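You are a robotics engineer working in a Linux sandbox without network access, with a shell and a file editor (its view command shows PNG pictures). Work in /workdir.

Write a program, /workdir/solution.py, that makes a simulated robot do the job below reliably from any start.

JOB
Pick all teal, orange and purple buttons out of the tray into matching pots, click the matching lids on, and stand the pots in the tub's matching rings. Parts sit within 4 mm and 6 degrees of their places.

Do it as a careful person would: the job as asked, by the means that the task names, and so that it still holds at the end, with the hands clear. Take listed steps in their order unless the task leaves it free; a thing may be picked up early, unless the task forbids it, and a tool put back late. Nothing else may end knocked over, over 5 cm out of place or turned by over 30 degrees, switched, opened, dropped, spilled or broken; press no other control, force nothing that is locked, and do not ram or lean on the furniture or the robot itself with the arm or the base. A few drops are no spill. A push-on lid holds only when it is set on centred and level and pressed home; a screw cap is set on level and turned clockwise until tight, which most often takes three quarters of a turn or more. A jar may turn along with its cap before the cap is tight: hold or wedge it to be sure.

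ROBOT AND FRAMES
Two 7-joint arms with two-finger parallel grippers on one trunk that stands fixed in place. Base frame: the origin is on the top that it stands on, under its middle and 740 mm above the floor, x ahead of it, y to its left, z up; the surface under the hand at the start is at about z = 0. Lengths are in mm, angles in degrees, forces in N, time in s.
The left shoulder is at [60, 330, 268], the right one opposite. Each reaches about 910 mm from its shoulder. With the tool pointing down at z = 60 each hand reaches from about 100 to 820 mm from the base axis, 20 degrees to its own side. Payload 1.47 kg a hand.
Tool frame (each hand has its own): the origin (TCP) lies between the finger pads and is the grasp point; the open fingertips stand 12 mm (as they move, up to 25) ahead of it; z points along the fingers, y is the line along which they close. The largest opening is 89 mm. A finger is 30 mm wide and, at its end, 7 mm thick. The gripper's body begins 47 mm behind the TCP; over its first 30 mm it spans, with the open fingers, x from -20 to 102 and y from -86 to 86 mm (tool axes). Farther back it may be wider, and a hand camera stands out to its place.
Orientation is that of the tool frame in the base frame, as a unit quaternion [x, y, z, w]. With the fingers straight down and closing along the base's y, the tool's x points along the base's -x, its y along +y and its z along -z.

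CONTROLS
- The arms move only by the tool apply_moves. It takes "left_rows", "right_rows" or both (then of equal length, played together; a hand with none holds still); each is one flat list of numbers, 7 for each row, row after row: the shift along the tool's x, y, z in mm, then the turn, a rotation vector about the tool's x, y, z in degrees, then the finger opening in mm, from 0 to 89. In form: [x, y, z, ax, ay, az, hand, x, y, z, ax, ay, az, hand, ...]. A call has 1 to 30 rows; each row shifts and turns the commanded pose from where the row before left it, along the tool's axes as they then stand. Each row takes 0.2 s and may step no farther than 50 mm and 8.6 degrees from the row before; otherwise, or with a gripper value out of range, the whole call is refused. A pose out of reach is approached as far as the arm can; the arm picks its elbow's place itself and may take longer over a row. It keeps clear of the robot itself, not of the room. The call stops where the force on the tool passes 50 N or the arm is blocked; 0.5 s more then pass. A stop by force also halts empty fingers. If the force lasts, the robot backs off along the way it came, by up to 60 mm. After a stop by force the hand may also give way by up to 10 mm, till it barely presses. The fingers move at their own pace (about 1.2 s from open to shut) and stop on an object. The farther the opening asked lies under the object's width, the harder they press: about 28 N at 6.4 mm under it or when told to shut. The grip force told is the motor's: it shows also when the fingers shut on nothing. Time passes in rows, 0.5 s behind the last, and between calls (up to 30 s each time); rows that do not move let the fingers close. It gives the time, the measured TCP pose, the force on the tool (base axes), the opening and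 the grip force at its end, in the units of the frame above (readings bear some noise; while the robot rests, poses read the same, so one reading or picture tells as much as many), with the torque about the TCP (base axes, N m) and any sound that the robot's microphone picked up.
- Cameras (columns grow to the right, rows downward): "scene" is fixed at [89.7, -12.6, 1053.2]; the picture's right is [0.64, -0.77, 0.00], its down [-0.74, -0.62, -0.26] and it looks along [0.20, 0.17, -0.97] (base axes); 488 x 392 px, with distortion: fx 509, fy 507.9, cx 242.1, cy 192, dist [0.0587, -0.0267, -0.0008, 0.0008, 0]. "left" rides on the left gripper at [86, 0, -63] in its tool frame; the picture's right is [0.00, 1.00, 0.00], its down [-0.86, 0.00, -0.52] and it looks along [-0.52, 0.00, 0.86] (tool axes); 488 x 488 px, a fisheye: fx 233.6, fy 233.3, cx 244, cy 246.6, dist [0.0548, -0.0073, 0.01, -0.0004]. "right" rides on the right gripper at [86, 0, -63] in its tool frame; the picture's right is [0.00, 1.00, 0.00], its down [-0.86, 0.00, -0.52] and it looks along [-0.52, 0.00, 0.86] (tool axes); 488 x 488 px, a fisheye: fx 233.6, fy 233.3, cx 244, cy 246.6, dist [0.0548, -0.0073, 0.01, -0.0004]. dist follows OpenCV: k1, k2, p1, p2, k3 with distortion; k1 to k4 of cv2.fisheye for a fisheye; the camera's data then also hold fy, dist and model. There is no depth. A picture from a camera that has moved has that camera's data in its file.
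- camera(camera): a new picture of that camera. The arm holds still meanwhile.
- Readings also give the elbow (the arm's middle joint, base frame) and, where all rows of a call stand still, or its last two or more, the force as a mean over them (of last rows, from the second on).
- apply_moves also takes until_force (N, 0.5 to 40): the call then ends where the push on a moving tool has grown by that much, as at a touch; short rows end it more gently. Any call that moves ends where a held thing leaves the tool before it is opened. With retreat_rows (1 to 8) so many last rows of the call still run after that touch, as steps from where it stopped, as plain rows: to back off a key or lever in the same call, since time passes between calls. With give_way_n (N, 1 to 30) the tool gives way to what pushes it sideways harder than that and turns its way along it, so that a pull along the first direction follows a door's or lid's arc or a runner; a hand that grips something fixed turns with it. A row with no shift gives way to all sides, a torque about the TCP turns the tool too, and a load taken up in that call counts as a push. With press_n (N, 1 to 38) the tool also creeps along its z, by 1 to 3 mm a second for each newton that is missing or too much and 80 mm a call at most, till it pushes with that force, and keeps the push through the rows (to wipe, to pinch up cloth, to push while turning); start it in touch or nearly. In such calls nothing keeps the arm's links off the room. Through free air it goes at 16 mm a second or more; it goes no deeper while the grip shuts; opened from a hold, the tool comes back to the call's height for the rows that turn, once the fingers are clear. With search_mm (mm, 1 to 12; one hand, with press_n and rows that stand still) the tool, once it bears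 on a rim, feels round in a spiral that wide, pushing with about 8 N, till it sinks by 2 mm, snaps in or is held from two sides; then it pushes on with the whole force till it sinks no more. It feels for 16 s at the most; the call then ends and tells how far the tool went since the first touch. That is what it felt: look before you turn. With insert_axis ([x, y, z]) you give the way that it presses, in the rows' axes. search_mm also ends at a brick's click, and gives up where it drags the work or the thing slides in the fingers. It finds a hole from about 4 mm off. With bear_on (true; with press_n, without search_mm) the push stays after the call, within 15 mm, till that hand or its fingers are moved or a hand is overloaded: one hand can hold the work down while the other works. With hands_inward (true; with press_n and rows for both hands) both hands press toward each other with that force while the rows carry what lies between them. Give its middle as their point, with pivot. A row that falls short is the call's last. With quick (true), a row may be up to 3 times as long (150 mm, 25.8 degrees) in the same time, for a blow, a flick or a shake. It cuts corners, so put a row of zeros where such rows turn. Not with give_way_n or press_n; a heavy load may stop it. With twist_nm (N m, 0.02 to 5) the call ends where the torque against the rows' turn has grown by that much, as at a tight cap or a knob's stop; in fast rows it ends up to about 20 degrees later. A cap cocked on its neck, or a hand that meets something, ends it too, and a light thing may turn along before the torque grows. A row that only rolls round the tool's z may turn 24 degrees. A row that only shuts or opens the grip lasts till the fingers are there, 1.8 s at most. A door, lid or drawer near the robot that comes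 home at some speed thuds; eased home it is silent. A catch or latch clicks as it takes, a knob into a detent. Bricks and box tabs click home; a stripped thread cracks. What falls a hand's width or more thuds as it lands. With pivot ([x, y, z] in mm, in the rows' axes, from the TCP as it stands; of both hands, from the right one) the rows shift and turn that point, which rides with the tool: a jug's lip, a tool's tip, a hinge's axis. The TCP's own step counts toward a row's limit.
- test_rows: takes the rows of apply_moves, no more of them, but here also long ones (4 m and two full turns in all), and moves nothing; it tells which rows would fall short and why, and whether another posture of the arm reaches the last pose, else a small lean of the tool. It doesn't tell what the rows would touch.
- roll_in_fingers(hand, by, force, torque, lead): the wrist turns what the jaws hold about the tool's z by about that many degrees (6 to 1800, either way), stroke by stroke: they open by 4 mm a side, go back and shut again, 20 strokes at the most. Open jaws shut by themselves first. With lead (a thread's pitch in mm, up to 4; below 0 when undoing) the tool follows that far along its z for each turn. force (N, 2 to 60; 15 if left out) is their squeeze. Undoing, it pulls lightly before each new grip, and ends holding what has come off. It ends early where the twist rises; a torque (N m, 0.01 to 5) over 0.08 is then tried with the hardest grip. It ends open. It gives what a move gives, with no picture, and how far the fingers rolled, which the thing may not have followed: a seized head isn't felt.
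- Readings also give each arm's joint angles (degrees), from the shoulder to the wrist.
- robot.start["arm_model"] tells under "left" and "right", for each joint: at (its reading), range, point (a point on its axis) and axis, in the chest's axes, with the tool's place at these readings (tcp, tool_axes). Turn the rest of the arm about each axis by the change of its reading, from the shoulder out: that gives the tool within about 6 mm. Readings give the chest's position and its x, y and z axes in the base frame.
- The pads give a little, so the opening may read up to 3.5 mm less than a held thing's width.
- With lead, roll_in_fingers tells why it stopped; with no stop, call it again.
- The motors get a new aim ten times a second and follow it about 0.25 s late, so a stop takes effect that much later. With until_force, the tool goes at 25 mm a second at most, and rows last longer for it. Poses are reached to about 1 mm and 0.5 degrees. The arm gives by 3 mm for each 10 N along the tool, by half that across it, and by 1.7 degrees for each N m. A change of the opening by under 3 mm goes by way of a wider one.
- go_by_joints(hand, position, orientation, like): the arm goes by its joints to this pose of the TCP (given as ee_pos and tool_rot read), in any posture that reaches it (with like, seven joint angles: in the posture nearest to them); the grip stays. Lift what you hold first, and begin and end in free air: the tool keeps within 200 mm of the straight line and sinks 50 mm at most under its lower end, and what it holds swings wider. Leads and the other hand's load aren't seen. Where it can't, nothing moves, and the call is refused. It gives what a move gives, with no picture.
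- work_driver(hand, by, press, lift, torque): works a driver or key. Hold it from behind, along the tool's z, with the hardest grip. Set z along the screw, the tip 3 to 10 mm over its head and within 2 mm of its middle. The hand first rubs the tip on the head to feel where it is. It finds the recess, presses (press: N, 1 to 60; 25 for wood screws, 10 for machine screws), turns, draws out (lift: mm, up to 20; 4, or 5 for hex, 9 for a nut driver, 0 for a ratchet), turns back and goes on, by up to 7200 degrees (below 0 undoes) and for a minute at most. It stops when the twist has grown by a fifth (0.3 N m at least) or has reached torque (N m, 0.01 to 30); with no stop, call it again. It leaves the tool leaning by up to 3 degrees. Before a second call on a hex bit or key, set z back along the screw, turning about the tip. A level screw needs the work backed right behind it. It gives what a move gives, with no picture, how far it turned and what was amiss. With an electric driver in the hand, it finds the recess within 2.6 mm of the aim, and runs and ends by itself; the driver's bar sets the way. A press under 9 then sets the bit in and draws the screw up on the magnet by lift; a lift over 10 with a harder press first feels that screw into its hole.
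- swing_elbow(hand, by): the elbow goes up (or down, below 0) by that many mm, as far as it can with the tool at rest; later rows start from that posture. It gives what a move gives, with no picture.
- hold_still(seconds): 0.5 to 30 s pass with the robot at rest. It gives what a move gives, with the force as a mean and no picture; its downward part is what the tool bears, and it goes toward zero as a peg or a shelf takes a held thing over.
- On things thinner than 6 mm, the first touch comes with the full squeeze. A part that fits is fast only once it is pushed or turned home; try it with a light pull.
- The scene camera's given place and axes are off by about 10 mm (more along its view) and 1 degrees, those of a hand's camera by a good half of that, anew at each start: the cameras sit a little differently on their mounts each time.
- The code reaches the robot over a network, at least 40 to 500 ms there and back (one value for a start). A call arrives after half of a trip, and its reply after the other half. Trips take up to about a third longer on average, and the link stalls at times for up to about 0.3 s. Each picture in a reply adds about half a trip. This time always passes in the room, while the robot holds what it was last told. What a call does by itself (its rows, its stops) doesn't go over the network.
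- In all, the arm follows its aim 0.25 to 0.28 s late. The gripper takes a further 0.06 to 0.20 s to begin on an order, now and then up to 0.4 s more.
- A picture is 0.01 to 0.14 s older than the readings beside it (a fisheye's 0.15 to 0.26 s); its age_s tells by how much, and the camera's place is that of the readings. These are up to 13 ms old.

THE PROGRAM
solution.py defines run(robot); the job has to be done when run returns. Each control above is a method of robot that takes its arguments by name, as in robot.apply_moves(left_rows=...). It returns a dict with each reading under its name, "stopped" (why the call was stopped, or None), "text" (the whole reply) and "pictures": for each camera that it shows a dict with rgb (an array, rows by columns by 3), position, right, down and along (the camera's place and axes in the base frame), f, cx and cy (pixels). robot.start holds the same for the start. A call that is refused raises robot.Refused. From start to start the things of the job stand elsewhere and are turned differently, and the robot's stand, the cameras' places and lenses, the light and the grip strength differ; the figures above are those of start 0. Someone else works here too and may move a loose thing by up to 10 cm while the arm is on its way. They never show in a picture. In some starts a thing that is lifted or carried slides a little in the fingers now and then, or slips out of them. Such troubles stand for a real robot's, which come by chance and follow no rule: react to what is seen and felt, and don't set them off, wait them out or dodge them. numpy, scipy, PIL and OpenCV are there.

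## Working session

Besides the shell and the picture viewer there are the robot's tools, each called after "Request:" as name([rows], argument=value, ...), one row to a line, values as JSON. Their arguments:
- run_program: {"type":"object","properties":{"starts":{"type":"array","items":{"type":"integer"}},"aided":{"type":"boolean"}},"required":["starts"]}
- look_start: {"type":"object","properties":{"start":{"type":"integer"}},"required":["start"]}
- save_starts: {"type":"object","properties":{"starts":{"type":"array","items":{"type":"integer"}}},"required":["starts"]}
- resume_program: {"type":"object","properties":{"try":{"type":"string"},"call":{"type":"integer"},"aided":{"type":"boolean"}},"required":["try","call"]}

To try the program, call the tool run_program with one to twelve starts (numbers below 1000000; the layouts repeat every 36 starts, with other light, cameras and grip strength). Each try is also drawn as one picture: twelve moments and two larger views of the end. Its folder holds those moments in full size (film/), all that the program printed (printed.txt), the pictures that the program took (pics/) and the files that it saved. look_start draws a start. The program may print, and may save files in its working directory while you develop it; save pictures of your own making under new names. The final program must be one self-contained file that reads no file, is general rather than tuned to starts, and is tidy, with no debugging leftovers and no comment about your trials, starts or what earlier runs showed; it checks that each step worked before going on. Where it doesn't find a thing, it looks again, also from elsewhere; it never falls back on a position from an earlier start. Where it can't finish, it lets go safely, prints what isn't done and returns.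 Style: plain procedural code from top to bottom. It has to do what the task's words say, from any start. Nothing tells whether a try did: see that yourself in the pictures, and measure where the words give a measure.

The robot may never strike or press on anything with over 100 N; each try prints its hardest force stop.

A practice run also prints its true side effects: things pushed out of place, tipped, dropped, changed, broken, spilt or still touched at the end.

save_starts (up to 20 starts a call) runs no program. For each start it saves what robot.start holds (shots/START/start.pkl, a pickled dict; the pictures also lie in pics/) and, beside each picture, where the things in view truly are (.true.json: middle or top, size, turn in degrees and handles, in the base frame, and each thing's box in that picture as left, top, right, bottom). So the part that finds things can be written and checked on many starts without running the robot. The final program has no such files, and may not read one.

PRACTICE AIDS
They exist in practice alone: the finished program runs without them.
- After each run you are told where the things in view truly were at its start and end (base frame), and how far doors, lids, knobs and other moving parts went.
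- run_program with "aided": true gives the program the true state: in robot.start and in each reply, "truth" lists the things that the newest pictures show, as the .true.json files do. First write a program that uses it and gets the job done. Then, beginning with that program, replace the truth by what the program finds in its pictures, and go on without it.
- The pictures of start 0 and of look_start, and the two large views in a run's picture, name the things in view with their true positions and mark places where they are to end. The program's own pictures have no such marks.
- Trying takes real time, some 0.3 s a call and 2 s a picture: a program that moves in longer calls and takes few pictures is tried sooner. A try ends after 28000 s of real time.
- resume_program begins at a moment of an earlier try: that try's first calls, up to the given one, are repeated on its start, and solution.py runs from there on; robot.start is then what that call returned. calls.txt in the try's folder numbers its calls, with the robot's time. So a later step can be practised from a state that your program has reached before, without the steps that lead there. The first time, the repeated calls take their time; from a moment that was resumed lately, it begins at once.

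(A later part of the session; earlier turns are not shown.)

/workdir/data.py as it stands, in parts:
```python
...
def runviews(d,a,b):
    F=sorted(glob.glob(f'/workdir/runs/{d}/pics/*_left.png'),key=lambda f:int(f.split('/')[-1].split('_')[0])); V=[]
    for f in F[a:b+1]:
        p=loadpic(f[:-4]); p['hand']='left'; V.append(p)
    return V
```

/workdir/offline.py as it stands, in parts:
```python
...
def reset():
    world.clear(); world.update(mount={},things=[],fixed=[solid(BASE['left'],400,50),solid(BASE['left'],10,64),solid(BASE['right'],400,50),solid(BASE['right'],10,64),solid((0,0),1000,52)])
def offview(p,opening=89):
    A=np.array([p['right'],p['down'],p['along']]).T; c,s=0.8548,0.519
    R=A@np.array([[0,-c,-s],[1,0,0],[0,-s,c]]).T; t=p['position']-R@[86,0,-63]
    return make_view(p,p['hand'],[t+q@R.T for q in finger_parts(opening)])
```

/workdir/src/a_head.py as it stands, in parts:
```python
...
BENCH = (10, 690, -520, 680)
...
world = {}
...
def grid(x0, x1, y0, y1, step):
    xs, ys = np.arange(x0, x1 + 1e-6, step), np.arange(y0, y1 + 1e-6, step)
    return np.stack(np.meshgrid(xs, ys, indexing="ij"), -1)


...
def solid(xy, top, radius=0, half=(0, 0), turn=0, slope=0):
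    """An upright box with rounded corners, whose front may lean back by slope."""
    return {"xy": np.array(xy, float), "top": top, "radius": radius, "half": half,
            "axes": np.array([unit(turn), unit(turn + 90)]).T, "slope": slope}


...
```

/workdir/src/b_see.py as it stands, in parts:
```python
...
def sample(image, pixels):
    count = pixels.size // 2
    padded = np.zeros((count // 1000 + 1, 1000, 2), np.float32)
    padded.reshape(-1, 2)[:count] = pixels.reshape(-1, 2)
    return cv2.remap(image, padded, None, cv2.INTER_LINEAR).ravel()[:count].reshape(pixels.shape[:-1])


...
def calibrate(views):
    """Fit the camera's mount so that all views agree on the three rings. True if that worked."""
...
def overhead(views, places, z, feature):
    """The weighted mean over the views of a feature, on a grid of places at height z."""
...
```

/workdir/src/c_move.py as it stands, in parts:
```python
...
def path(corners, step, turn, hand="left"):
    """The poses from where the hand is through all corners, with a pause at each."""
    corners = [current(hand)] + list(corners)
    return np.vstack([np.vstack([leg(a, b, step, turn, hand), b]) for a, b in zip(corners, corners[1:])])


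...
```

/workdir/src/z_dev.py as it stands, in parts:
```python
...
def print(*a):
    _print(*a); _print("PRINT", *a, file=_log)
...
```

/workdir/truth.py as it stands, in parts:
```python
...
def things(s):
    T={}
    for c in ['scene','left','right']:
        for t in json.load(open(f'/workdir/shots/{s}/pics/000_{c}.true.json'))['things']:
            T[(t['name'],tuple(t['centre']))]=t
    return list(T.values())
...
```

```bash
cd /workdir && cat src/d_job.py src/z_dev.py
```

```text
# ---------------------------------------------------------------- looking

def things(kind, colour=None):
    return [t for t in world["things"] if t["kind"] == kind and colour in (None, t["colour"])]


def look(robot):
    """A view from the left hand, with its fingers masked."""
    position, axes = measured()
    reply = robot.camera(camera="left")
    remember_truth(reply)  #D
    fingers = [position + part @ axes.T for part in finger_parts(state["left_gripper_width"])]
    return make_view(reply["pictures"]["left"], "left", fingers)


def tour(robot, stations):
    views = []
    state["opening"] = 89
    for station in stations:
        if travel(robot, np.array(station, float)):
            views.append(look(robot))
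    if len(views) < 2:
        raise Trouble("the camera cannot get over the bench")
    return views


def take_stock(views):
    """List the pots, lids and loose buttons that the views show."""
    world["things"] = []

    def free(hits, kind, margin):
        solids = world["fixed"] + [solid(t["xy"], 99, SIZE[t["kind"]][0]) for t in world["things"]]
        solids += [tub()] * (kind == "pot")
        return [hit for hit in hits if gap_to(solids, at_height(hit[0], 1)) > margin]

    def add(kind, colour, xy, score):
        xy, _ = refine(views, kind, colour, xy, floor_under(kind, xy))
        world["things"].append({"kind": kind, "colour": colour, "xy": xy})
        log_thing(kind, colour, xy, score)  #D

    for colour in ORDER:
        hits = [(score + 0.1 * (kind == "closed") * (1 if colour in world["clicked"] else -1), kind, xy)
                for kind in ("lid", "closed") for xy, score in free(search(views, kind, colour, 0.6), kind, 10)]
        if hits:
            score, kind, xy = max(hits, key=lambda hit: hit[0])
            add(kind, colour, xy, score)
    for colour in ORDER:
        if not things("closed", colour):
            for xy, score in free(search(views, "pot", colour, 0.35), "pot", 18)[:1]:
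                add("pot", colour, xy, score)
    for colour in (*ORDER, "pink", "black"):
        for xy, score in search(views, "button", colour, 0.72 if colour in ORDER else 0.55):
            in_tray = gap_to([world["tray"]], at_height(xy, 1)) < 0
            if free([(xy, score)], "button", 4) and (colour in ORDER or in_tray):
                add("button", colour, xy, score)


def follow_rings(views):
    """Find the empty rings anew; those that hold a pot have moved along with them."""
    moves = {}
    for colour, old in world["rings"].items():
        for xy, _ in search(views, "ring", colour, 0.75)[:colour not in world["stood"]]:
            moves[colour] = refine(views, "ring", colour, xy)[0] - old
    for colour in ORDER if moves else ():
        world["rings"][colour] = world["rings"][colour] + moves.get(colour, np.mean([*moves.values()], 0))


def survey(robot):
    """Look over the whole bench and find everything anew."""
    for _ in SHIFTS:
        shift = SHIFTS[world["surveys"] % len(SHIFTS)]
        world["surveys"] += 1
        log("SURVEY", world["surveys"])  #D
        views = tour(robot, [np.add(station, shift) for station in STATIONS])
        if "rings" in world:
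            follow_rings(views)
            take_stock(views)
            return
        if calibrate(views):
            map_room(views)
            take_stock(views)
            map_plain(views)
            return
    raise Trouble("the tub's three rings are not to be seen")


def locate(view, kind, colour, xy, floor):
    """Where a close view shows a thing that is expected near xy."""
    near = xy + grid(-14, 14, -14, 14, 1).reshape(-1, 2)
    fit, weight = match(view, kind, colour, near, floor, 0.4)
    fit = fit * (weight > 0)
    best = near[fit > fit.max() - 0.03].mean(0)
    found, share = max((refine([view], kind, colour, seed, floor) for seed in (xy, best)), key=lambda f: f[1])
    log_located(kind, colour, xy, best, found, fit.max(), share)  #D
    if fit.max() < (0.6 if kind == "button" else 0.35) or share < 0.2 or length(found - xy) > 14:
        raise Trouble(f"the {colour} {kind} is not where it was")
    return found


# ---------------------------------------------------------------- handling

def pick(robot, thing):
    """Grip a thing and lift it."""
    kind, colour = thing["kind"], thing["colour"]
    opening, width, tips = GRIP[kind]
    state["opening"] = opening
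    log("PICK", colour, kind, thing["xy"].round())  #D
    for _ in range(3):
        pose = go_over(robot, *grasps(thing), opening, 70, thing)
        if abs(state["left_gripper_width"] - opening) > 2:
            set_fingers(robot, opening)
        floor = floor_under(kind, thing["xy"])
        shift = locate(look(robot), kind, colour, thing["xy"], floor) - thing["xy"]
        thing["xy"] = thing["xy"] + shift
        pose[:2] += shift
        if length(shift) < 4:
            break
    if touch_down(robot, pose, SIZE[kind][1] - tips + 5, 2.5) > 3:
        raise Trouble(f"the fingers met something on their way to the {colour} {kind}")
    if not state["stopped"]:
        settle(robot, pose, 2)
    set_fingers(robot, max(width - 15, 0))
    if not gripping() or state["left_gripper_width"] > width + 4:
        set_fingers(robot, opening)
        raise Trouble(f"the fingers missed the {colour} {kind}")
    position, axes = measured()
    middle = (at_height(thing["xy"], floor + SIZE[kind][1] / 2) - position) @ axes * (1, 0, 1)
    points = (thing_points(kind) - (0, 0, SIZE[kind][1] / 2)) @ axes + middle
    world["held"] = {"thing": thing, "middle": middle, "points": points, "lean": pose[4]}
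    rise(robot, position[2] + (58 if kind in ("button", "lid") else 38))


def let_go(robot):
    """Open the fingers, note where the load now stands, and rise clear of it."""
    held, world["held"] = world["held"], None
    position, axes = measured()
    held["thing"]["xy"] = (position + axes @ held["middle"])[:2]
    set_fingers(robot, GRIP[held["thing"]["kind"]][0] - 2)
    rise(robot, max(position[2] + 45, 100))


def set_down(robot, xy):
    """Stand the load on the bench."""
    held = world["held"]
    thing = held["thing"]
    log("SET DOWN", thing["kind"], xy.round())  #D
    poses, costs = placings(xy, floor_under(thing["kind"], xy) - 1, held["lean"])
    pose = go_over(robot, poses, costs, GRIP[thing["kind"]][0], 55, thing)
    if touch_down(robot, pose, 14, 4) > 9:
        raise Trouble("something stands where the load was to be set down")
    let_go(robot)


def pick_upright(robot, thing, near):
    """Pick a thing up with the fingers straight down, if need be by way of a better place."""
    pick(robot, thing)
    if world["held"]["lean"]:
        set_down(robot, free_spot(near, thing))
        pick(robot, thing)
    if world["held"]["lean"]:
        raise Trouble(f"the {thing['colour']} {thing['kind']} cannot be gripped upright")


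def bring(robot, goal, offset, floor, height):
    """Carry the load to that height over a pot or ring, and give the pose that sets it in place."""
    thing = world["held"]["thing"]
    base = 0 if goal["kind"] == "ring" else floor_under("pot", goal["xy"])
    poses, costs = placings(goal["xy"] + offset, base + floor, 0)
    pose = go_over(robot, poses, costs, GRIP[thing["kind"]][0], height, thing, goal)
    view = look(robot)
    position, axes = measured()
    middle = position + axes @ world["held"]["middle"]
    if thing["kind"] != "button":
        kind = "lid" if thing["kind"] == "lid" else "pot"
        foot = middle[2] - SIZE[thing["kind"]][1] / 2
        slid = locate(view, kind, thing["colour"], middle[:2], foot) - middle[:2]
        world["held"]["middle"] += at_height(slid, 0) @ axes
        pose[:2] -= slid
    view["own"].append(position + world["held"]["points"] @ axes.T)
    mask_view(view)
    shift = locate(view, goal["kind"], goal["colour"], goal["xy"], base) - goal["xy"]
    goal["xy"] = goal["xy"] + shift
    pose[:2] += shift
    return pose


def recover(robot):
    """After trouble, put back what is still held and get the hand clear."""
    if world["held"] and gripping():
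        thing = world["held"]["thing"]
        for attempt in range(3):
            try:
                rise(robot, 110)
                set_down(robot, free_spot(thing["xy"] + 90 * unit(120 * attempt)) if attempt else thing["xy"])
                return
            except Trouble as trouble:
                print("While setting down:", trouble)
            if not (world["held"] and gripping()):
                break
        else:
            pose = current()
            touch_down(robot, raised(pose, 20 - pose[2]), 10, 9)
            let_go(robot)
    world["held"] = None
    rise(robot, 130)


# ---------------------------------------------------------------- the job

def one(kind, colour):
    found = things(kind, colour)
    if not found:
        raise Trouble(f"the {colour} {kind} is not to be seen")
    return found[0]


def make_room(robot, pot):
    """Move a pot to a clear place if the hand cannot work upright over it."""
    if not workable(pot["xy"], pot):
        place = free_spot(pot["xy"], pot)
        pick(robot, pot)
        set_down(robot, place)


def drop_in(robot, button):
    colour = button["colour"]
    pot = one("pot", colour)
    make_room(robot, pot)
    pick(robot, button)
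    pose = bring(robot, pot, 10.5 * unit(45 + 90 * world["filled"][colour]), 45, 32)
    pose[2] = floor_under("pot", pot["xy"]) + 71
    if not follow(robot, [pose], step=5, until_force=3) or not settle(robot, pose, 3):
        raise Trouble(f"something is in the way over the {colour} pot")
    let_go(robot)
    world["things"] = [t for t in world["things"] if t is not button]
    world["filled"][colour] += 1
    locate(look(robot), "pot", colour, pot["xy"], floor_under("pot", pot["xy"]))


def click_on(robot, colour):
    pot, lid = one("pot", colour), one("lid", colour)
    make_room(robot, pot)
    pick_upright(robot, lid, pot["xy"])
    pose = bring(robot, pot, 0, 35, 42)
    state["heard"] = ""
    if touch_down(robot, pose, 12, 1) > 14:
        raise Trouble(f"something is in the way over the {colour} pot")
    if "snap" not in state["heard"]:
        stay(robot, 5, press_n=16, search_mm=5)
    log("lid height", (current()[2] - pose[2]).round(1), state["heard"])  #D
    if "snap" not in state["heard"]:
        raise Trouble(f"the {colour} lid did not click on")
    stay(robot, 3, press_n=16)
    world["clicked"].add(colour)
    world["things"] = [t for t in world["things"] if t is not pot]
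    lid["kind"] = "closed"
    let_go(robot)
    lid["xy"] = locate(look(robot), "closed", colour, lid["xy"], floor_under("closed", lid["xy"]))


def stand_in_ring(robot, colour):
    pot = one("closed", colour)
    ring = {"kind": "ring", "colour": colour, "xy": world["rings"][colour]}
    pick_upright(robot, pot, ring["xy"])
    pose = bring(robot, ring, 0, RING_FLOOR, 48)
    if touch_down(robot, raised(pose, -1), 23, 1) > 9:
        stay(robot, 5, press_n=8, search_mm=5)
    log("ring height", (current()[2] - pose[2]).round(1))  #D
    if current()[2] - pose[2] > 9:
        raise Trouble(f"the {colour} pot did not go into its ring")
    let_go(robot)
    pot["xy"] = locate(look(robot), "closed", colour, ring["xy"], RING_FLOOR)
    if length(pot["xy"] - ring["xy"]) > 4:
        raise Trouble(f"the {colour} pot does not sit in its ring")
    world["stood"].add(colour)


def loose_buttons():
    return [t for t in things("button") if t["colour"] in ORDER]


def open_pots():
    return [colour for colour in ORDER if not things("closed", colour)]


def pots_outside():
    return [colour for colour, ring in world["rings"].items()
            if colour not in world["stood"] or length(one("closed", colour)["xy"] - ring) > 20]


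def work_through(robot, remaining, handle):
    """Handle what remains until nothing does, looking anew after each trouble."""
    troubles = 0
    while remaining():
        try:
            handle(robot, remaining()[troubles % len(remaining())])
        except Trouble as trouble:
            print("Looking again:", trouble)
            troubles += 1
            recover(robot)
            if troubles > 9:
                raise
            survey(robot)


def run(robot):
    state.update(robot.start, opening=89, heard="")
    world.update(mount={}, things=[], held=None, surveys=0, clicked=set(), stood=set(), filled=dict.fromkeys(ORDER, 0))
    world["fixed"] = [solid((0, 0), 1000, 52), solid((0, 0), 130, 66)]
    world["fixed"] += [solid(xy, top, radius) for xy in BASE.values() for top, radius in ((400, 50), (10, 64))]
    unfold(robot)
    survey(robot)
    work_through(robot, loose_buttons, drop_in)
    survey(robot)
    work_through(robot, loose_buttons, drop_in)
    for pot in things("pot"): top_look(robot, pot)  #D
    work_through(robot, open_pots, click_on)
    work_through(robot, pots_outside, stand_in_ring)
    rise(robot, 200)
    print("Done", world["filled"], state["time_s"])
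import sys, time as _time
_log = open("log.txt", "w", buffering=1)
_truth = {}
_print = print
def print(*a):
    _print(*a); _print("PRINT", *a, file=_log)
def log(*a):
    _print("%.0f" % state.get("time_s", 0), *a, file=_log)
def trace(hand, n, options):
    ex = [l for l in state["text"].split("\n") if not l.startswith(("left_", "right_", "chest", "time_s")) and "joints allow" not in l]
    log("   .", hand[0], n, options or "", current(hand).round(1).tolist(), "w", state[hand + "_gripper_width"], "Fz", state[hand + "_force"][2], [int(a) for a in state[hand + "_joint angles"]], state["stopped"] or "", ex or "")
_NAME = {"button": " coat button", "lid": " snap lid", "pot": " button pot", "closed": " snap lid"}
def remember_truth(reply):
    world["npic"] = world.get("npic", 0) + 1
    for name in {t["name"] for t in reply.get("truth", [])}:
        new = [t for t in reply["truth"] if t["name"] == name]
        old = [t for t in _truth.get(name, []) if "coat" in name and all(length(np.subtract(t["centre"], u["centre"])) > 8 for u in new)]
        _truth[name] = new + old
def _true(kind, colour, xy):
    if kind == "ring":
        c = [dict(t, centre=np.array(t["centre"]) + at_height(74 * k * unit(t["yaw"]), 0)) for t in _truth.get("order tub", []) for k in (-1, 0, 1)]
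    else:
        c = _truth.get(colour + _NAME[kind], [])
    return min(c, key=lambda t: length(np.array(t["centre"][:2]) - xy)) if c else None
def log_thing(kind, colour, xy, score):
    t = _true(kind, colour, xy)
    log("   thing", colour, kind, xy.round(), "%.2f" % score, "" if t is None else "err %s" % (xy - t["centre"][:2]).round(1))
def log_located(kind, colour, xy, best, found, fit, share):
    t = _true(kind, colour, found); R = measured()[1][:2, :2]
    s = "shift %s" % ((found - xy) @ R).round(1)
    if t is not None:
        c = np.array(t["centre"][:2]); s += " ERR prior %s best %s found %s z %s tilt %s" % (((xy - c) @ R).round(1), ((best - c) @ R).round(1), ((found - c) @ R).round(1), t["centre"][2], t["tilt"])
    log("  locate pic", world["npic"], colour, kind, "fit %.2f share %.2f" % (fit, share), s)
def top_look(robot, pot):
    poses = np.array([[*(pot["xy"] - 75 * unit(h)), 110, h, 0] for h in range(0, 360, 15)], float)
    go_over(robot, poses, np.zeros(24), 89, 0); look(robot); log("TOP", world["npic"], pot["colour"], pot["xy"].tolist(), world["mount"]["left"].tolist())
```

```bash
cd /workdir && ls && cat ed.py offline.py data.py truth.py summ.py lg.sh crop.py build.py; ls runs 2>/dev/null | tail -20; nproc
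```

```text
build.py
cam.py
crop.py
data.py
devlib.py
ed.py
exp1.py
exp2.py
exp3.py
exp4.py
exp5.py
lg.sh
mont.py
offline.py
pics
runs
shots
solution.py
src
start0
summ.py
tmp
truth.py
up.py
vis0.py
vis1.py
def sub(f,*pairs):
    p=f'/workdir/src/{f}.py'; s=open(p).read()
    for a,b in zip(pairs[::2],pairs[1::2]):
        assert s.count(a)==1,(s.count(a),a)
        s=s.replace(a,b)
    open(p,'w').write(s)
def between(f,a,b,new):
    p=f'/workdir/src/{f}.py'; s=open(p).read(); i=s.index(a); j=s.index(b,i) if b else len(s)
    open(p,'w').write(s[:i]+new+s[j:])
import sys,time,pickle,glob; sys.path.insert(0,'/workdir')
from data import *; from truth import things
def log(*a): print('   ',*a)
for f in('a_head','b_see'): exec(compile(open(f'/workdir/src/{f}.py').read(),f,'exec'))
def reset():
    world.clear(); world.update(mount={},things=[],fixed=[solid(BASE['left'],400,50),solid(BASE['left'],10,64),solid(BASE['right'],400,50),solid(BASE['right'],10,64),solid((0,0),1000,52)])
def offview(p,opening=89):
    A=np.array([p['right'],p['down'],p['along']]).T; c,s=0.8548,0.519
    R=A@np.array([[0,-c,-s],[1,0,0],[0,-s,c]]).T; t=p['position']-R@[86,0,-63]
    return make_view(p,p['hand'],[t+q@R.T for q in finger_parts(opening)])
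import glob,os,numpy as np
from cam import loadpic
RUNS={int(d.split('start')[1]):d for d in sorted(glob.glob('/workdir/runs/009_start*'))+['/workdir/runs/008_start18']}
def views(d):
    V=[]
    for f in sorted(glob.glob(d+'/pics/*.png')):
        b=os.path.basename(f)
        if 'scene' in b or b.startswith('000'): continue
        p=loadpic(f[:-4]); p['hand']='left' if 'left' in b else 'right'; p['name']=b[:-4]; V.append(p)
    return V
NEW={int(d.split('start')[1]):d for d in sorted(glob.glob('/workdir/runs/015_start*'))}
def runviews(d,a,b):
    F=sorted(glob.glob(f'/workdir/runs/{d}/pics/*_left.png'),key=lambda f:int(f.split('/')[-1].split('_')[0])); V=[]
    for f in F[a:b+1]:
        p=loadpic(f[:-4]); p['hand']='left'; V.append(p)
    return V
import json,pickle,numpy as np
def things(s):
    T={}
    for c in ['scene','left','right']:
        for t in json.load(open(f'/workdir/shots/{s}/pics/000_{c}.true.json'))['things']:
            T[(t['name'],tuple(t['centre']))]=t
    return list(T.values())
def start(s): return pickle.load(open(f'/workdir/shots/{s}/start.pkl','rb'))
import sys,glob,re,os,numpy as np
for d in sorted(glob.glob(f'/workdir/runs/{sys.argv[1]}_start*'),key=lambda d:int(d.split('start')[1])):
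    L=open(d+'/log.txt').read().split('\n'); print('==',d.split('/')[-1],'real %.0f s'%(os.path.getmtime(d+'/log.txt')-os.path.getmtime(d+'/solution.py')))
    print('  ',' | '.join(re.sub(r'^\d+ ','',l) for l in L if re.match(r'\d+ (panel|calib)',l)))
    print('   lids',[l.split()[3]+('s' if 'snap' in l else '-') for l in L if 'lid height' in l],'rings',[l.split()[3] for l in L if 'ring height' in l],'searches',sum('search_mm' in l for l in L),'refused',sum(' refused ' in l for l in L),'setdown',sum('SET DOWN' in l for l in L),'surveys',sum('SURVEY' in l for l in L))
    J=np.array([eval(re.findall(r'\[[^\]]*\]',l.split(' w ')[1])[0]) for l in L if '   . l' in l][3:]); print('   |j| max',np.abs(J).max(0),'room min',min([float(l.split('room ')[1].split()[0]) for l in L if ' over [' in l] or [0]))
    E={}
    for l in L:
        m=re.search(r'locate pic \d+ \w+ (\w+) fit ([\d.]+) share ([\d.]+).* found \[([^\]]*)\]',l)
        if m: E.setdefault(m[1],[]).append([float(m[2]),float(m[3]),np.hypot(*map(float,m[4].split()))])
    print('  ',' '.join('%s %.2f/%.2f/%.1f'%(k,*np.min(v,0)[:2],np.max(v,0)[2]) for k,v in E.items()))
    t=0
    for l in L:
        if l[:1].isdigit(): t=l.split()[0]
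        if l.startswith('PRINT'): print('  ',t,l[6:200])
        if 'heard' in l and '   . ' in l and 'snap' not in l: print('  ',t,re.findall(r"heard[^']*",l))
#!/bin/bash
# lg.sh run t0 t1 [width]
awk -v a=$2 -v b=$3 '{if($1 ~ /^[0-9]+$/) t=$1} t>=a && t<=b' /workdir/runs/$1/log.txt | sed "s/  */ /g; s/{'until_force': \([0-9]\)}/uf\1/; s/the force on the tool changed by as much as was asked.*/TOUCH/; s/, / /g" | cut -c1-${4:-170}
import sys,glob,cv2,numpy as np
# crop.py run half cx cy cols idx...
F=sorted(glob.glob(f'/workdir/runs/{sys.argv[1]}/pics/*_left.png'),key=lambda f:int(f.split('/')[-1].split('_')[0])); h,cx,cy,cols=map(int,sys.argv[2:6]); ims=[]
for i in sys.argv[6:]:
    im=cv2.resize(cv2.imread(F[int(i)])[cy-h:cy+h,cx-h:cx+h],(400,400),interpolation=cv2.INTER_CUBIC); cv2.putText(im,i,(3,15),0,0.5,(0,0,255),1); ims.append(im)
while len(ims)%cols: ims.append(ims[0]*0)
cv2.imwrite('/workdir/tmp/m2.png',np.vstack([np.hstack(ims[i:i+cols]) for i in range(0,len(ims),cols)]))
import sys,re
final='final' in sys.argv
parts=[open(f'/workdir/src/{f}.py').read().rstrip('\n') for f in('a_head','b_see','c_move','d_job')]
s='\n\n\n'.join(parts)+'\n'
if final: s=''.join(l for l in s.splitlines(True) if not l.rstrip().endswith('#D'))
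else:
    s+='\n\n'+open('/workdir/src/z_dev.py').read()
    for a in sys.argv[1:]: s+='\n\n'+open(a).read()
compile(s,'solution.py','exec'); open('/workdir/solution.py','w').write(s); print(len(s.splitlines()),'lines')
010_start0
011_start0
012_start0
013_start0
014_start0
015_start1
015_start11
015_start15
015_start18
015_start2
015_start24
015_start26
015_start32
015_start6
015_start7
016_start0
017_start16
017_start2
017_start26
017_start7
2
```

```bash
cd /workdir && ls runs/017_start26 runs/017_start26/film | head -50; ls shots | tr '\n' ' '; cat tmp/fk.py; cat mont.py; python3 - <<'E'
from truth import *
for t in things(26): print(t)
E
```

```text
runs/017_start26:
calls.txt
film
film.png
log.txt
pics
printed.txt
solution.py

runs/017_start26/film:
00_0s.png
01_31s.png
02_81s.png
03_108s.png
04_161s.png
05_227s.png
06_320s.png
07_440s.png
08_606s.png
09_713s.png
10_833s.png
11_943s.png
0 1 10 11 12 13 14 15 16 17 18 19 2 20 21 22 23 24 25 26 27 28 29 3 30 31 32 33 34 35 4 5 6 7 8 9 import numpy as np,re,sys
sys.path.insert(0,'/workdir')
from truth import start
from scipy.spatial.transform import Rotation as Ro
from scipy.optimize import least_squares
M=start(2)['arm_model']['left']; P=np.array(M['point'])+[0,0,268]; A=np.array(M['axis']); Q=np.array(M['at'])
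def fk(q):
    p=np.array(M['tcp'])+[0,0,268]; R=np.array(M['tool_axes']).T
    for i in range(6,-1,-1):
        T=Ro.from_rotvec(A[i]/np.linalg.norm(A[i])*(q[i]-Q[i]),degrees=True).as_matrix(); p=P[i]+T@(p-P[i]); R=T@R
    return p,R
if __name__=='__main__':
  L=open('/workdir/runs/016_start0/log.txt').read().split('\n')
  for a,b in zip(L,L[1:]):
    if ' over ' in b:
        q=np.array(eval(re.findall(r'\[[^\]]*\]',a)[1]),float); p,R=fk(q)
        phi=np.degrees(np.arctan2(p[1]-330,p[0]-60)); rel=(np.degrees(np.arctan2(R[1,0],R[0,0]))-phi+180)%360-180
        like=np.array([-phi,-20,0,125,0,75,rel])
        f=lambda x:np.r_[fk(x)[0]-p,Ro.from_matrix(fk(x)[1].T@R).as_rotvec(degrees=True)*5,(x-like)*0.01]
        g=least_squares(f,like).x
        D=np.array([fk(q+(g-q)*t)[0]-p for t in np.linspace(0,1,11)])
        print(q.astype(int)[:3],g.astype(int)[:3],'xy %.0f z %.0f..%.0f'%(np.hypot(D[:,0],D[:,1]).max(),D[:,2].min(),D[:,2].max()))
import sys,cv2,numpy as np
# mont.py out cols scale files...
out,cols,sc=sys.argv[1],int(sys.argv[2]),float(sys.argv[3])
ims=[]
for f in sys.argv[4:]:
    im=cv2.imread(f); im=cv2.resize(im,(int(488*sc),int(488*sc*im.shape[0]/im.shape[1])),interpolation=cv2.INTER_CUBIC if sc>1 else cv2.INTER_AREA)
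    c=np.zeros((int(488*sc),int(488*sc),3),np.uint8); c[:im.shape[0]]=im[:c.shape[0]]
    cv2.putText(c,f.split('/')[-1][:-4],(3,15),0,0.5,(0,255,255),1); ims.append(c)
while len(ims)%cols: ims.append(ims[0]*0)
cv2.imwrite(out,np.vstack([np.hstack(ims[i:i+cols]) for i in range(0,len(ims),cols)]))
{'name': 'order tub', 'centre': [445.0, 120.0, 12.0], 'size': [244.0, 98.0, 24.0], 'yaw': -90.0, 'tilt': 0, 'foot_top_z': [0.0, 24.0], 'box': [277, 139, 448, 223]}
{'name': 'teal button pot', 'centre': [369.0, 341.0, 21.0], 'size': [54.0, 54.0, 42.0], 'yaw': -85.0, 'tilt': 0, 'foot_top_z': [0.0, 42.0], 'box': [461, 125, 511, 178]}
{'name': 'teal coat button', 'centre': [478.0, -46.0, 7.0], 'size': [19.0, 19.0, 14.0], 'yaw': 46.0, 'tilt': 0, 'foot_top_z': [0.0, 15.0], 'box': [239, 193, 253, 208]}
{'name': 'teal coat button', 'centre': [229.0, 278.0, 7.0], 'size': [19.0, 19.0, 14.0], 'yaw': -7.0, 'tilt': 0, 'foot_top_z': [0.0, 15.0], 'box': [458, 41, 481, 67]}
{'name': 'teal coat button', 'centre': [96.0, 135.0, 7.0], 'size': [19.0, 19.0, 14.0], 'yaw': 79.0, 'tilt': 0, 'foot_top_z': [0.0, 15.0]}
{'name': 'teal coat button', 'centre': [374.0, -64.0, 7.0], 'size': [19.0, 19.0, 14.0], 'yaw': -121.0, 'tilt': 0, 'foot_top_z': [0.0, 15.0], 'box': [222, 113, 238, 129]}
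{'name': 'orange button pot', 'centre': [541.0, 289.0, 21.0], 'size': [54.0, 54.0, 42.0], 'yaw': 99.0, 'tilt': 0, 'foot_top_z': [0.0, 42.0], 'box': [418, 225, 455, 265]}
{'name': 'orange coat button', 'centre': [336.0, 40.0, 11.0], 'size': [19.0, 19.0, 14.0], 'yaw': -74.0, 'tilt': 0, 'foot_top_z': [4.0, 19.0], 'box': [309, 84, 328, 101]}
{'name': 'orange coat button', 'centre': [218.0, 329.0, 7.0], 'size': [19.0, 19.0, 14.0], 'yaw': -89.0, 'tilt': 0, 'foot_top_z': [0.0, 15.0], 'box': [481, 49, 495, 67]}
{'name': 'orange coat button', 'centre': [373.0, -149.0, 7.0], 'size': [19.0, 19.0, 14.0], 'yaw': 116.0, 'tilt': 0, 'foot_top_z': [0.0, 15.0], 'box': [154, 116, 171, 133]}
{'name': 'orange coat button', 'centre': [153.0, 324.0, 7.0], 'size': [19.0, 19.0, 14.0], 'yaw': -166.0, 'tilt': 0, 'foot_top_z': [0.0, 15.0]}
{'name': 'purple button pot', 'centre': [288.0, 312.0, 21.0], 'size': [54.0, 54.0, 42.0], 'yaw': -92.0, 'tilt': 0, 'foot_top_z': [0.0, 42.0], 'box': [450, 57, 516, 133]}
{'name': 'purple coat button', 'centre': [200.0, 157.0, 7.0], 'size': [19.0, 19.0, 14.0], 'yaw': 12.0, 'tilt': 0, 'foot_top_z': [0.0, 15.0], 'box': [392, -3, 416, 16]}
{'name': 'purple coat button', 'centre': [191.0, -52.0, 7.0], 'size': [19.0, 19.0, 14.0], 'yaw': -83.0, 'tilt': 0, 'foot_top_z': [0.0, 15.0], 'box': [231, -32, 248, -16]}
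{'name': 'purple coat button', 'centre': [236.0, -119.0, 7.0], 'size': [19.0, 19.0, 14.0], 'yaw': -26.0, 'tilt': 0, 'foot_top_z': [0.0, 15.0], 'box': [171, 4, 193, 22]}
{'name': 'teal snap lid', 'centre': [285.0, -58.0, 5.0], 'size': [59.0, 59.0, 10.0], 'yaw': 89.0, 'tilt': 0, 'foot_top_z': [0.0, 11.0], 'box': [207, 24, 262, 74]}
```

View /workdir/shots/26/pics/000_scene.png

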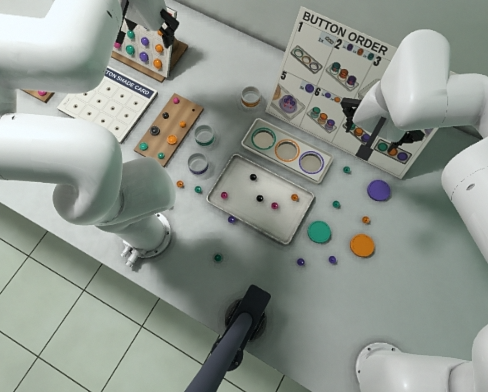

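```bash
cd /workdir && cat > tmp/prep.py <<'E'
exec(open('/workdir/offline.py').read())
import os
SETS={}
for d in sorted(glob.glob('/workdir/runs/01[567]_start*')):
    n=os.path.basename(d); s=int(n.split('start')[1]); print(n,len(glob.glob(d+'/pics/*_left.png')),len(glob.glob(d+'/pics/*_right.png')))
E
python3 tmp/prep.py; head -40 runs/017_start26/log.txt | grep -v '   \. ' ; grep -h "thing .* pot" runs/017_start26/log.txt | head -20; ls runs/015_start1/pics | head -50 | tr '\n' ' '
```

```text
015_start1 13 1
015_start11 13 1
015_start15 13 1
015_start18 13 1
015_start2 13 1
015_start24 13 1
015_start26 13 1
015_start32 13 1
015_start6 13 1
015_start7 13 1
016_start0 80 1
017_start16 183 1
017_start2 86 1
017_start26 179 1
017_start7 186 1
13 SURVEY 1
64 calibrate left [-2.7 -0.5  4.4  0.7 -0.5 -0.9] misfit 0.16 22
64 panel 733 turn 0 slope 0.58 foot 523 -198 247
64 board [345. 445.] [104. 208.] 90
64 tray [290.5 120.5] (np.float32(0.08478487), np.float64(0.0))
64    thing teal lid [285. -58.] 0.88 err [-0.3 -0.3]
64    thing orange lid [ 307. -169.] 1.00 err [-0.5  0.3]
64    thing purple lid [ 466. -146.] 1.00 
64    thing teal pot [370. 341.] 0.60 err [ 0.6 -0.4]
64    thing orange pot [540. 290.] 0.99 err [-0.7  0.6]
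64    thing purple pot [288. 312.] 0.82 err [0.3 0.1]
64    thing teal button [477. -47.] 0.99 err [-1.2 -0.5]
64    thing teal button [230. 277.] 0.98 err [ 0.6 -0.7]
64    thing teal button [373. -64.] 0.97 err [-0.6  0.4]
64    thing teal button [ 96. 135.] 0.97 err [ 0.4 -0.3]
64    thing teal pot [370. 341.] 0.60 err [ 0.6 -0.4]
64    thing orange pot [540. 290.] 0.99 err [-0.7  0.6]
64    thing purple pot [288. 312.] 0.82 err [0.3 0.1]
170    thing teal pot [369. 341.] 0.67 err [-0.2 -0.1]
170    thing orange pot [540. 289.] 0.99 err [-0.8  0.5]
170    thing purple pot [288. 312.] 0.79 err [-0.3 -0.2]
266    thing teal pot [369. 342.] 0.64 err [0.2 0.8]
266    thing orange pot [540. 290.] 1.00 err [-0.8  0.6]
266    thing purple pot [288. 312.] 0.77 err [-0.   0.1]
362    thing teal pot [370. 343.] 0.59 err [0.9 1.8]
362    thing orange pot [541. 290.] 0.99 err [-0.5  0.8]
362    thing purple pot [288. 312.] 0.78 err [0.2 0.2]
555    thing teal pot [370. 342.] 0.67 err [-0.4  0.1]
555    thing orange pot [480. 297.] 0.91 err [-0.7  0.1]
555    thing purple pot [288. 312.] 0.81 err [0.1 0.1]
694    thing teal pot [691. 616.] 0.38 err [321.2 274.5]
764    thing orange pot [581. 673.] 0.37 err [ 99.7 376.1]
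764    thing purple pot [288. 312.] 0.38 err [0.9 0.1]
882    thing orange pot [578. 669.] 0.39 err [ 97.  372.3]
882    thing purple pot [653. 639.] 0.37 err [366.1 327.4]
000_left.json 000_left.png 000_right.json 000_right.png 000_scene.json 000_scene.png 014_left.json 014_left.png 017_left.json 017_left.png 021_left.json 021_left.png 024_left.json 024_left.png 027_left.json 027_left.png 031_left.json 031_left.png 035_left.json 035_left.png 038_left.json 038_left.png 041_left.json 041_left.png 045_left.json 045_left.png 048_left.json 048_left.png 051_left.json 051_left.png 
```

```bash
cd /workdir && grep -h "locate pic .* pot\|PRINT" runs/017_start26/log.txt | cut -c1-150 | head -40; python3 crop.py 017_start26 120 244 200 4 3 4 13 14 && echo ok
```

```text
99   locate pic 17 teal pot fit 0.30 share 0.55 shift [-0.4  0.4] ERR prior [ 0.4 -0.6] best [-0.6 -1.6] found [-0.1 -0.2] z 21.0 tilt 0
PRINT Looking again: the teal pot is not where it was
194   locate pic 34 teal pot fit 0.20 share 0.50 shift [-0.8 -1.1] ERR prior [0.1 0.2] best [-0.6 -0.8] found [-0.8 -0.8] z 21.0 tilt 0
PRINT Looking again: the teal pot is not where it was
292   locate pic 51 teal pot fit 0.27 share 0.51 shift [0.2 0.1] ERR prior [-0.8 -0.2] best [-0.3 -1.7] found [-0.6 -0.1] z 21.0 tilt 0
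PRINT Looking again: the teal pot is not where it was
385   locate pic 68 teal pot fit 0.39 share 0.74 shift [2.  0.5] ERR prior [-1.8 -0.9] best [ 0.2 -0.9] found [ 0.2 -0.4] z 21.0 tilt 0
391   locate pic 69 teal pot fit 0.37 share 0.55 shift [-0.4 -0.6] ERR prior [1.2 0.6] best [ 0.8 -1. ] found [ 0.7 -0. ] z 21.0 tilt 0
400   locate pic 70 orange pot fit 0.99 share 1.00 shift [-0.2  0. ] ERR prior [ 0.9 -0.3] best [ 0.5 -0. ] found [ 0.7 -0.2] z 21.0 tilt 0
440   locate pic 72 orange pot fit 1.00 share 1.00 shift [-0.1  0.4] ERR prior [ 0.9 -0.1] best [0.4 0.4] found [0.9 0.3] z 21.0 tilt 0
446   locate pic 73 orange pot fit 1.00 share 1.00 shift [0.3 0.5] ERR prior [-0.1 -0.7] best [ 0.4 -0.2] found [ 0.2 -0.2] z 21.0 tilt 0
463   locate pic 75 orange pot fit 0.99 share 1.00 shift [0.4 0.8] ERR prior [-0.6 -0.4] best [-0.6  0.3] found [-0.2  0.3] z 21.0 tilt 0
469   locate pic 76 orange pot fit 0.97 share 1.00 shift [ 0.3 -0.1] ERR prior [-0.2  0.3] best [ 0.2 -0. ] found [0.1 0.3] z 21.0 tilt 0
487   locate pic 78 orange pot fit 0.97 share 1.00 shift [0.1 0.6] ERR prior [0.1 0.4] best [0.1 0.9] found [0.2 1. ] z 21.0 tilt 0
492   locate pic 79 orange pot fit 0.93 share 1.00 shift [ 0.1 -0.4] ERR prior [0.2 1. ] best [0.2 0.5] found [0.3 0.6] z 21.0 tilt 0
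PRINT Looking again: there is no free way for the hand
580   locate pic 96 purple pot fit 0.43 share 0.93 shift [0.9 0.5] ERR prior [-0.1 -0.1] best [0.9 0.4] found [0.8 0.4] z 21.0 tilt 0
585   locate pic 97 purple pot fit 0.45 share 0.96 shift [-0.2  0.2] ERR prior [0.8 0.4] best [0.8 0.4] found [0.6 0.6] z 21.0 tilt 0
603   locate pic 99 purple pot fit 0.53 share 0.92 shift [ 0.  -0.1] ERR prior [0.8 0.4] best [0.8 0.4] found [0.8 0.3] z 21.0 tilt 0
609   locate pic 100 purple pot fit 0.36 share 0.88 shift [-0.4  0.4] ERR prior [ 0.8 -0.7] best [ 0.5 -0.7] found [ 0.4 -0.3] z 21.0 tilt 0
630   locate pic 102 purple pot fit 0.43 share 0.53 shift [-0.3 -0.4] ERR prior [1.1 0. ] best [ 0.8 -0.3] found [ 0.8 -0.4] z 21.0 tilt 0
636   locate pic 103 purple pot fit 0.34 share 0.47 shift [0.4 0.1] ERR prior [ 0.8 -0.4] best [-11.    0.8] found [ 1.2 -0.2] z 21.0 tilt 0
PRINT Looking again: the purple pot is not where it was
PRINT Looking again: the arm was stopped: stopped in row 12 (left hand): the force on the tool passed its limit at 50 N (the readings are from after t
PRINT Looking again: the teal pot is not to be seen
PRINT Looking again: the orange pot is not to be seen
PRINT Looking again: the teal pot is not to be seen
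PRINT Looking again: the teal pot is not to be seen
ok
```

View /workdir/tmp/m2.png

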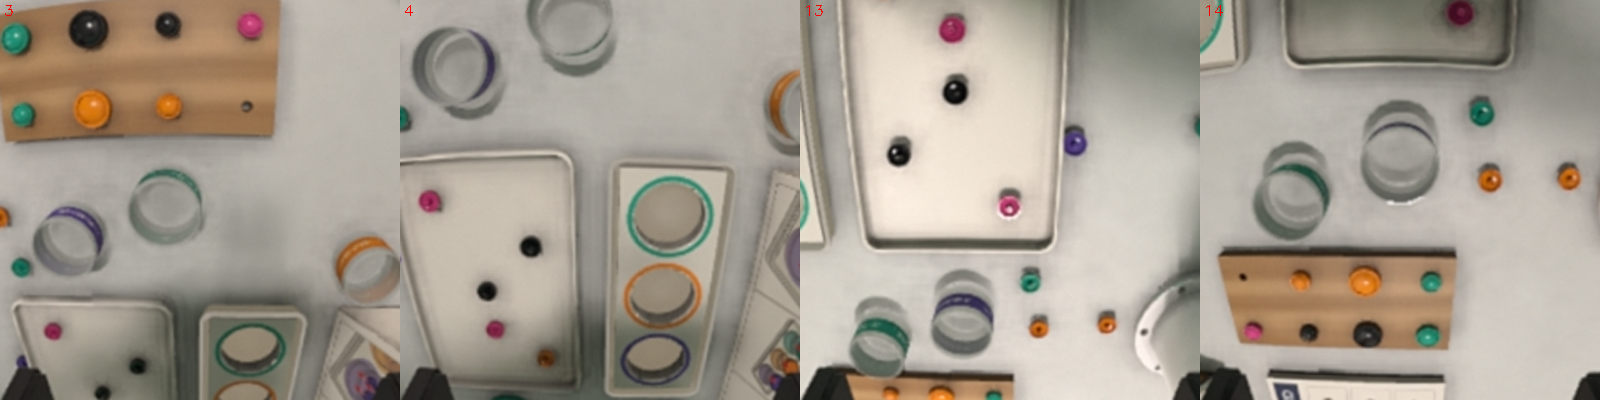

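```bash
cd /workdir && cat > tmp/cache.py <<'E'
exec(open('/workdir/offline.py').read())
import os,copy
def load(n):
    f=f'/workdir/tmp/c_{n}.pkl'
    if os.path.exists(f):
        V,w=pickle.load(open(f,'rb')); world.clear(); world.update(w); return V
    reset(); world['fixed'].append(solid((0,0),130,66))
    V=[offview(p) for p in runviews(n,1,15 if not n.startswith('015') else 12)]
    calibrate(V); w0=copy.deepcopy(world)
    pickle.dump((V,w0),open(f,'wb')); return V
NAMES=[os.path.basename(d) for d in sorted(glob.glob('/workdir/runs/01[567]_start*'))]
E
cat > tmp/t1.py <<'E'
exec(open('/workdir/tmp/cache.py').read())
ims=[]
for n in NAMES:
    V=load(n); places=grid(*BENCH,1.5)
    wood=overhead(V,places,10,lambda v,p:sample(v['orange'],p))>0.33
    w=cv2.morphologyEx(wood.astype(np.uint8),cv2.MORPH_OPEN,np.ones((5,51),np.uint8))
    out=[]
    for contour in cv2.findContours(w,cv2.RETR_EXTERNAL,cv2.CHAIN_APPROX_NONE)[0]:
        outline=places[contour[:,0,1],contour[:,0,0]].astype(np.float32); m,s,t=cv2.minAreaRect(outline)
        out.append((np.round(m).astype(int).tolist(),np.round(s).astype(int).tolist(),round(t)))
    print(n,out)
    g=overhead(V,places,3,lambda v,p:sample(v['grey'],p)); im=np.dstack([g,g,g]).astype(np.uint8); im[w>0]=(0,0,255)
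    ims.append(cv2.resize(im[::-1,::-1],None,fx=.5,fy=.5,interpolation=cv2.INTER_AREA))
ims.append(ims[0]*0)
cv2.imwrite('/workdir/tmp/m.png',np.vstack([np.hstack(ims[i:i+4]) for i in range(0,16,4)]))
E
python3 tmp/t1.py | grep -v calibrate
```

```text
015_start1 [([473, 616], [128, 14], 90), ([445, 438], [75, 6], 90), ([399, 446], [99, 38], 90), ([347, 445], [98, 38], 90), ([287, 445], [97, 28], 90)]
015_start11 [([473, 549], [200, 16], 90), ([446, 345], [100, 8], 90), ([400, 345], [100, 39], 90), ([348, 345], [100, 38], 90), ([288, 344], [99, 28], 90)]
015_start15 [([473, 615], [130, 16], 90), ([445, 444], [99, 9], 90), ([398, 444], [100, 42], 90), ([348, 444], [100, 40], 90), ([288, 444], [100, 30], 90)]
015_start18 [([445, 538], [79, 6], 90), ([398, 544], [98, 39], 90), ([346, 544], [98, 36], 90), ([288, 544], [98, 30], 90)]
015_start2 [([473, 449], [198, 16], 90), ([446, 245], [99, 8], 90), ([406, 642], [76, 27], 90), ([400, 244], [100, 39], 90), ([348, 244], [100, 39], 90), ([315, 642], [82, 76], 0), ([288, 245], [99, 28], 90)]
015_start24 [([395, 543], [97, 10], 90), ([323, 543], [94, 100], 0), ([236, 543], [100, 30], 90)]
015_start26 [([473, 615], [130, 16], 90), ([445, 445], [100, 9], 90), ([398, 445], [100, 42], 90), ([348, 444], [102, 42], 90), ([287, 444], [102, 32], 90)]
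015_start32 [([472, 549], [200, 18], 90), ([444, 345], [100, 9], 90), ([398, 344], [102, 40], 90), ([345, 344], [102, 40], 90), ([286, 345], [100, 30], 90)]
015_start6 [([473, 615], [130, 16], 90), ([445, 446], [99, 9], 90), ([399, 445], [100, 40], 90), ([348, 445], [100, 40], 90), ([288, 445], [100, 32], 90)]
015_start7 [([473, 550], [198, 16], 90), ([445, 334], [76, 6], 90), ([401, 345], [100, 38], 90), ([348, 345], [100, 36], 90), ([288, 344], [99, 27], 90)]
016_start0 [([473, 616], [129, 16], 90), ([444, 446], [99, 8], 90), ([398, 445], [100, 39], 90), ([347, 445], [100, 38], 90), ([287, 445], [100, 28], 90)]
017_start16 [([472, 616], [129, 15], 90), ([445, 445], [98, 6], 90), ([399, 444], [99, 38], 90), ([346, 444], [99, 36], 90), ([287, 444], [99, 28], 90)]
017_start2 [([473, 450], [200, 16], 90), ([446, 657], [46, 8], 90), ([446, 245], [99, 8], 90), ([404, 642], [76, 30], 90), ([402, 244], [100, 36], 90), ([348, 244], [100, 38], 90), ([316, 642], [76, 81], 90), ([288, 245], [99, 28], 90)]
017_start26 [([473, 615], [130, 16], 90), ([445, 445], [100, 9], 90), ([399, 446], [102, 40], 90), ([347, 445], [104, 40], 90), ([287, 444], [102, 32], 90)]
017_start7 [([473, 550], [196, 16], 90), ([445, 346], [99, 6], 90), ([400, 345], [100, 39], 90), ([348, 345], [100, 36], 90), ([288, 345], [100, 28], 90)]
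```

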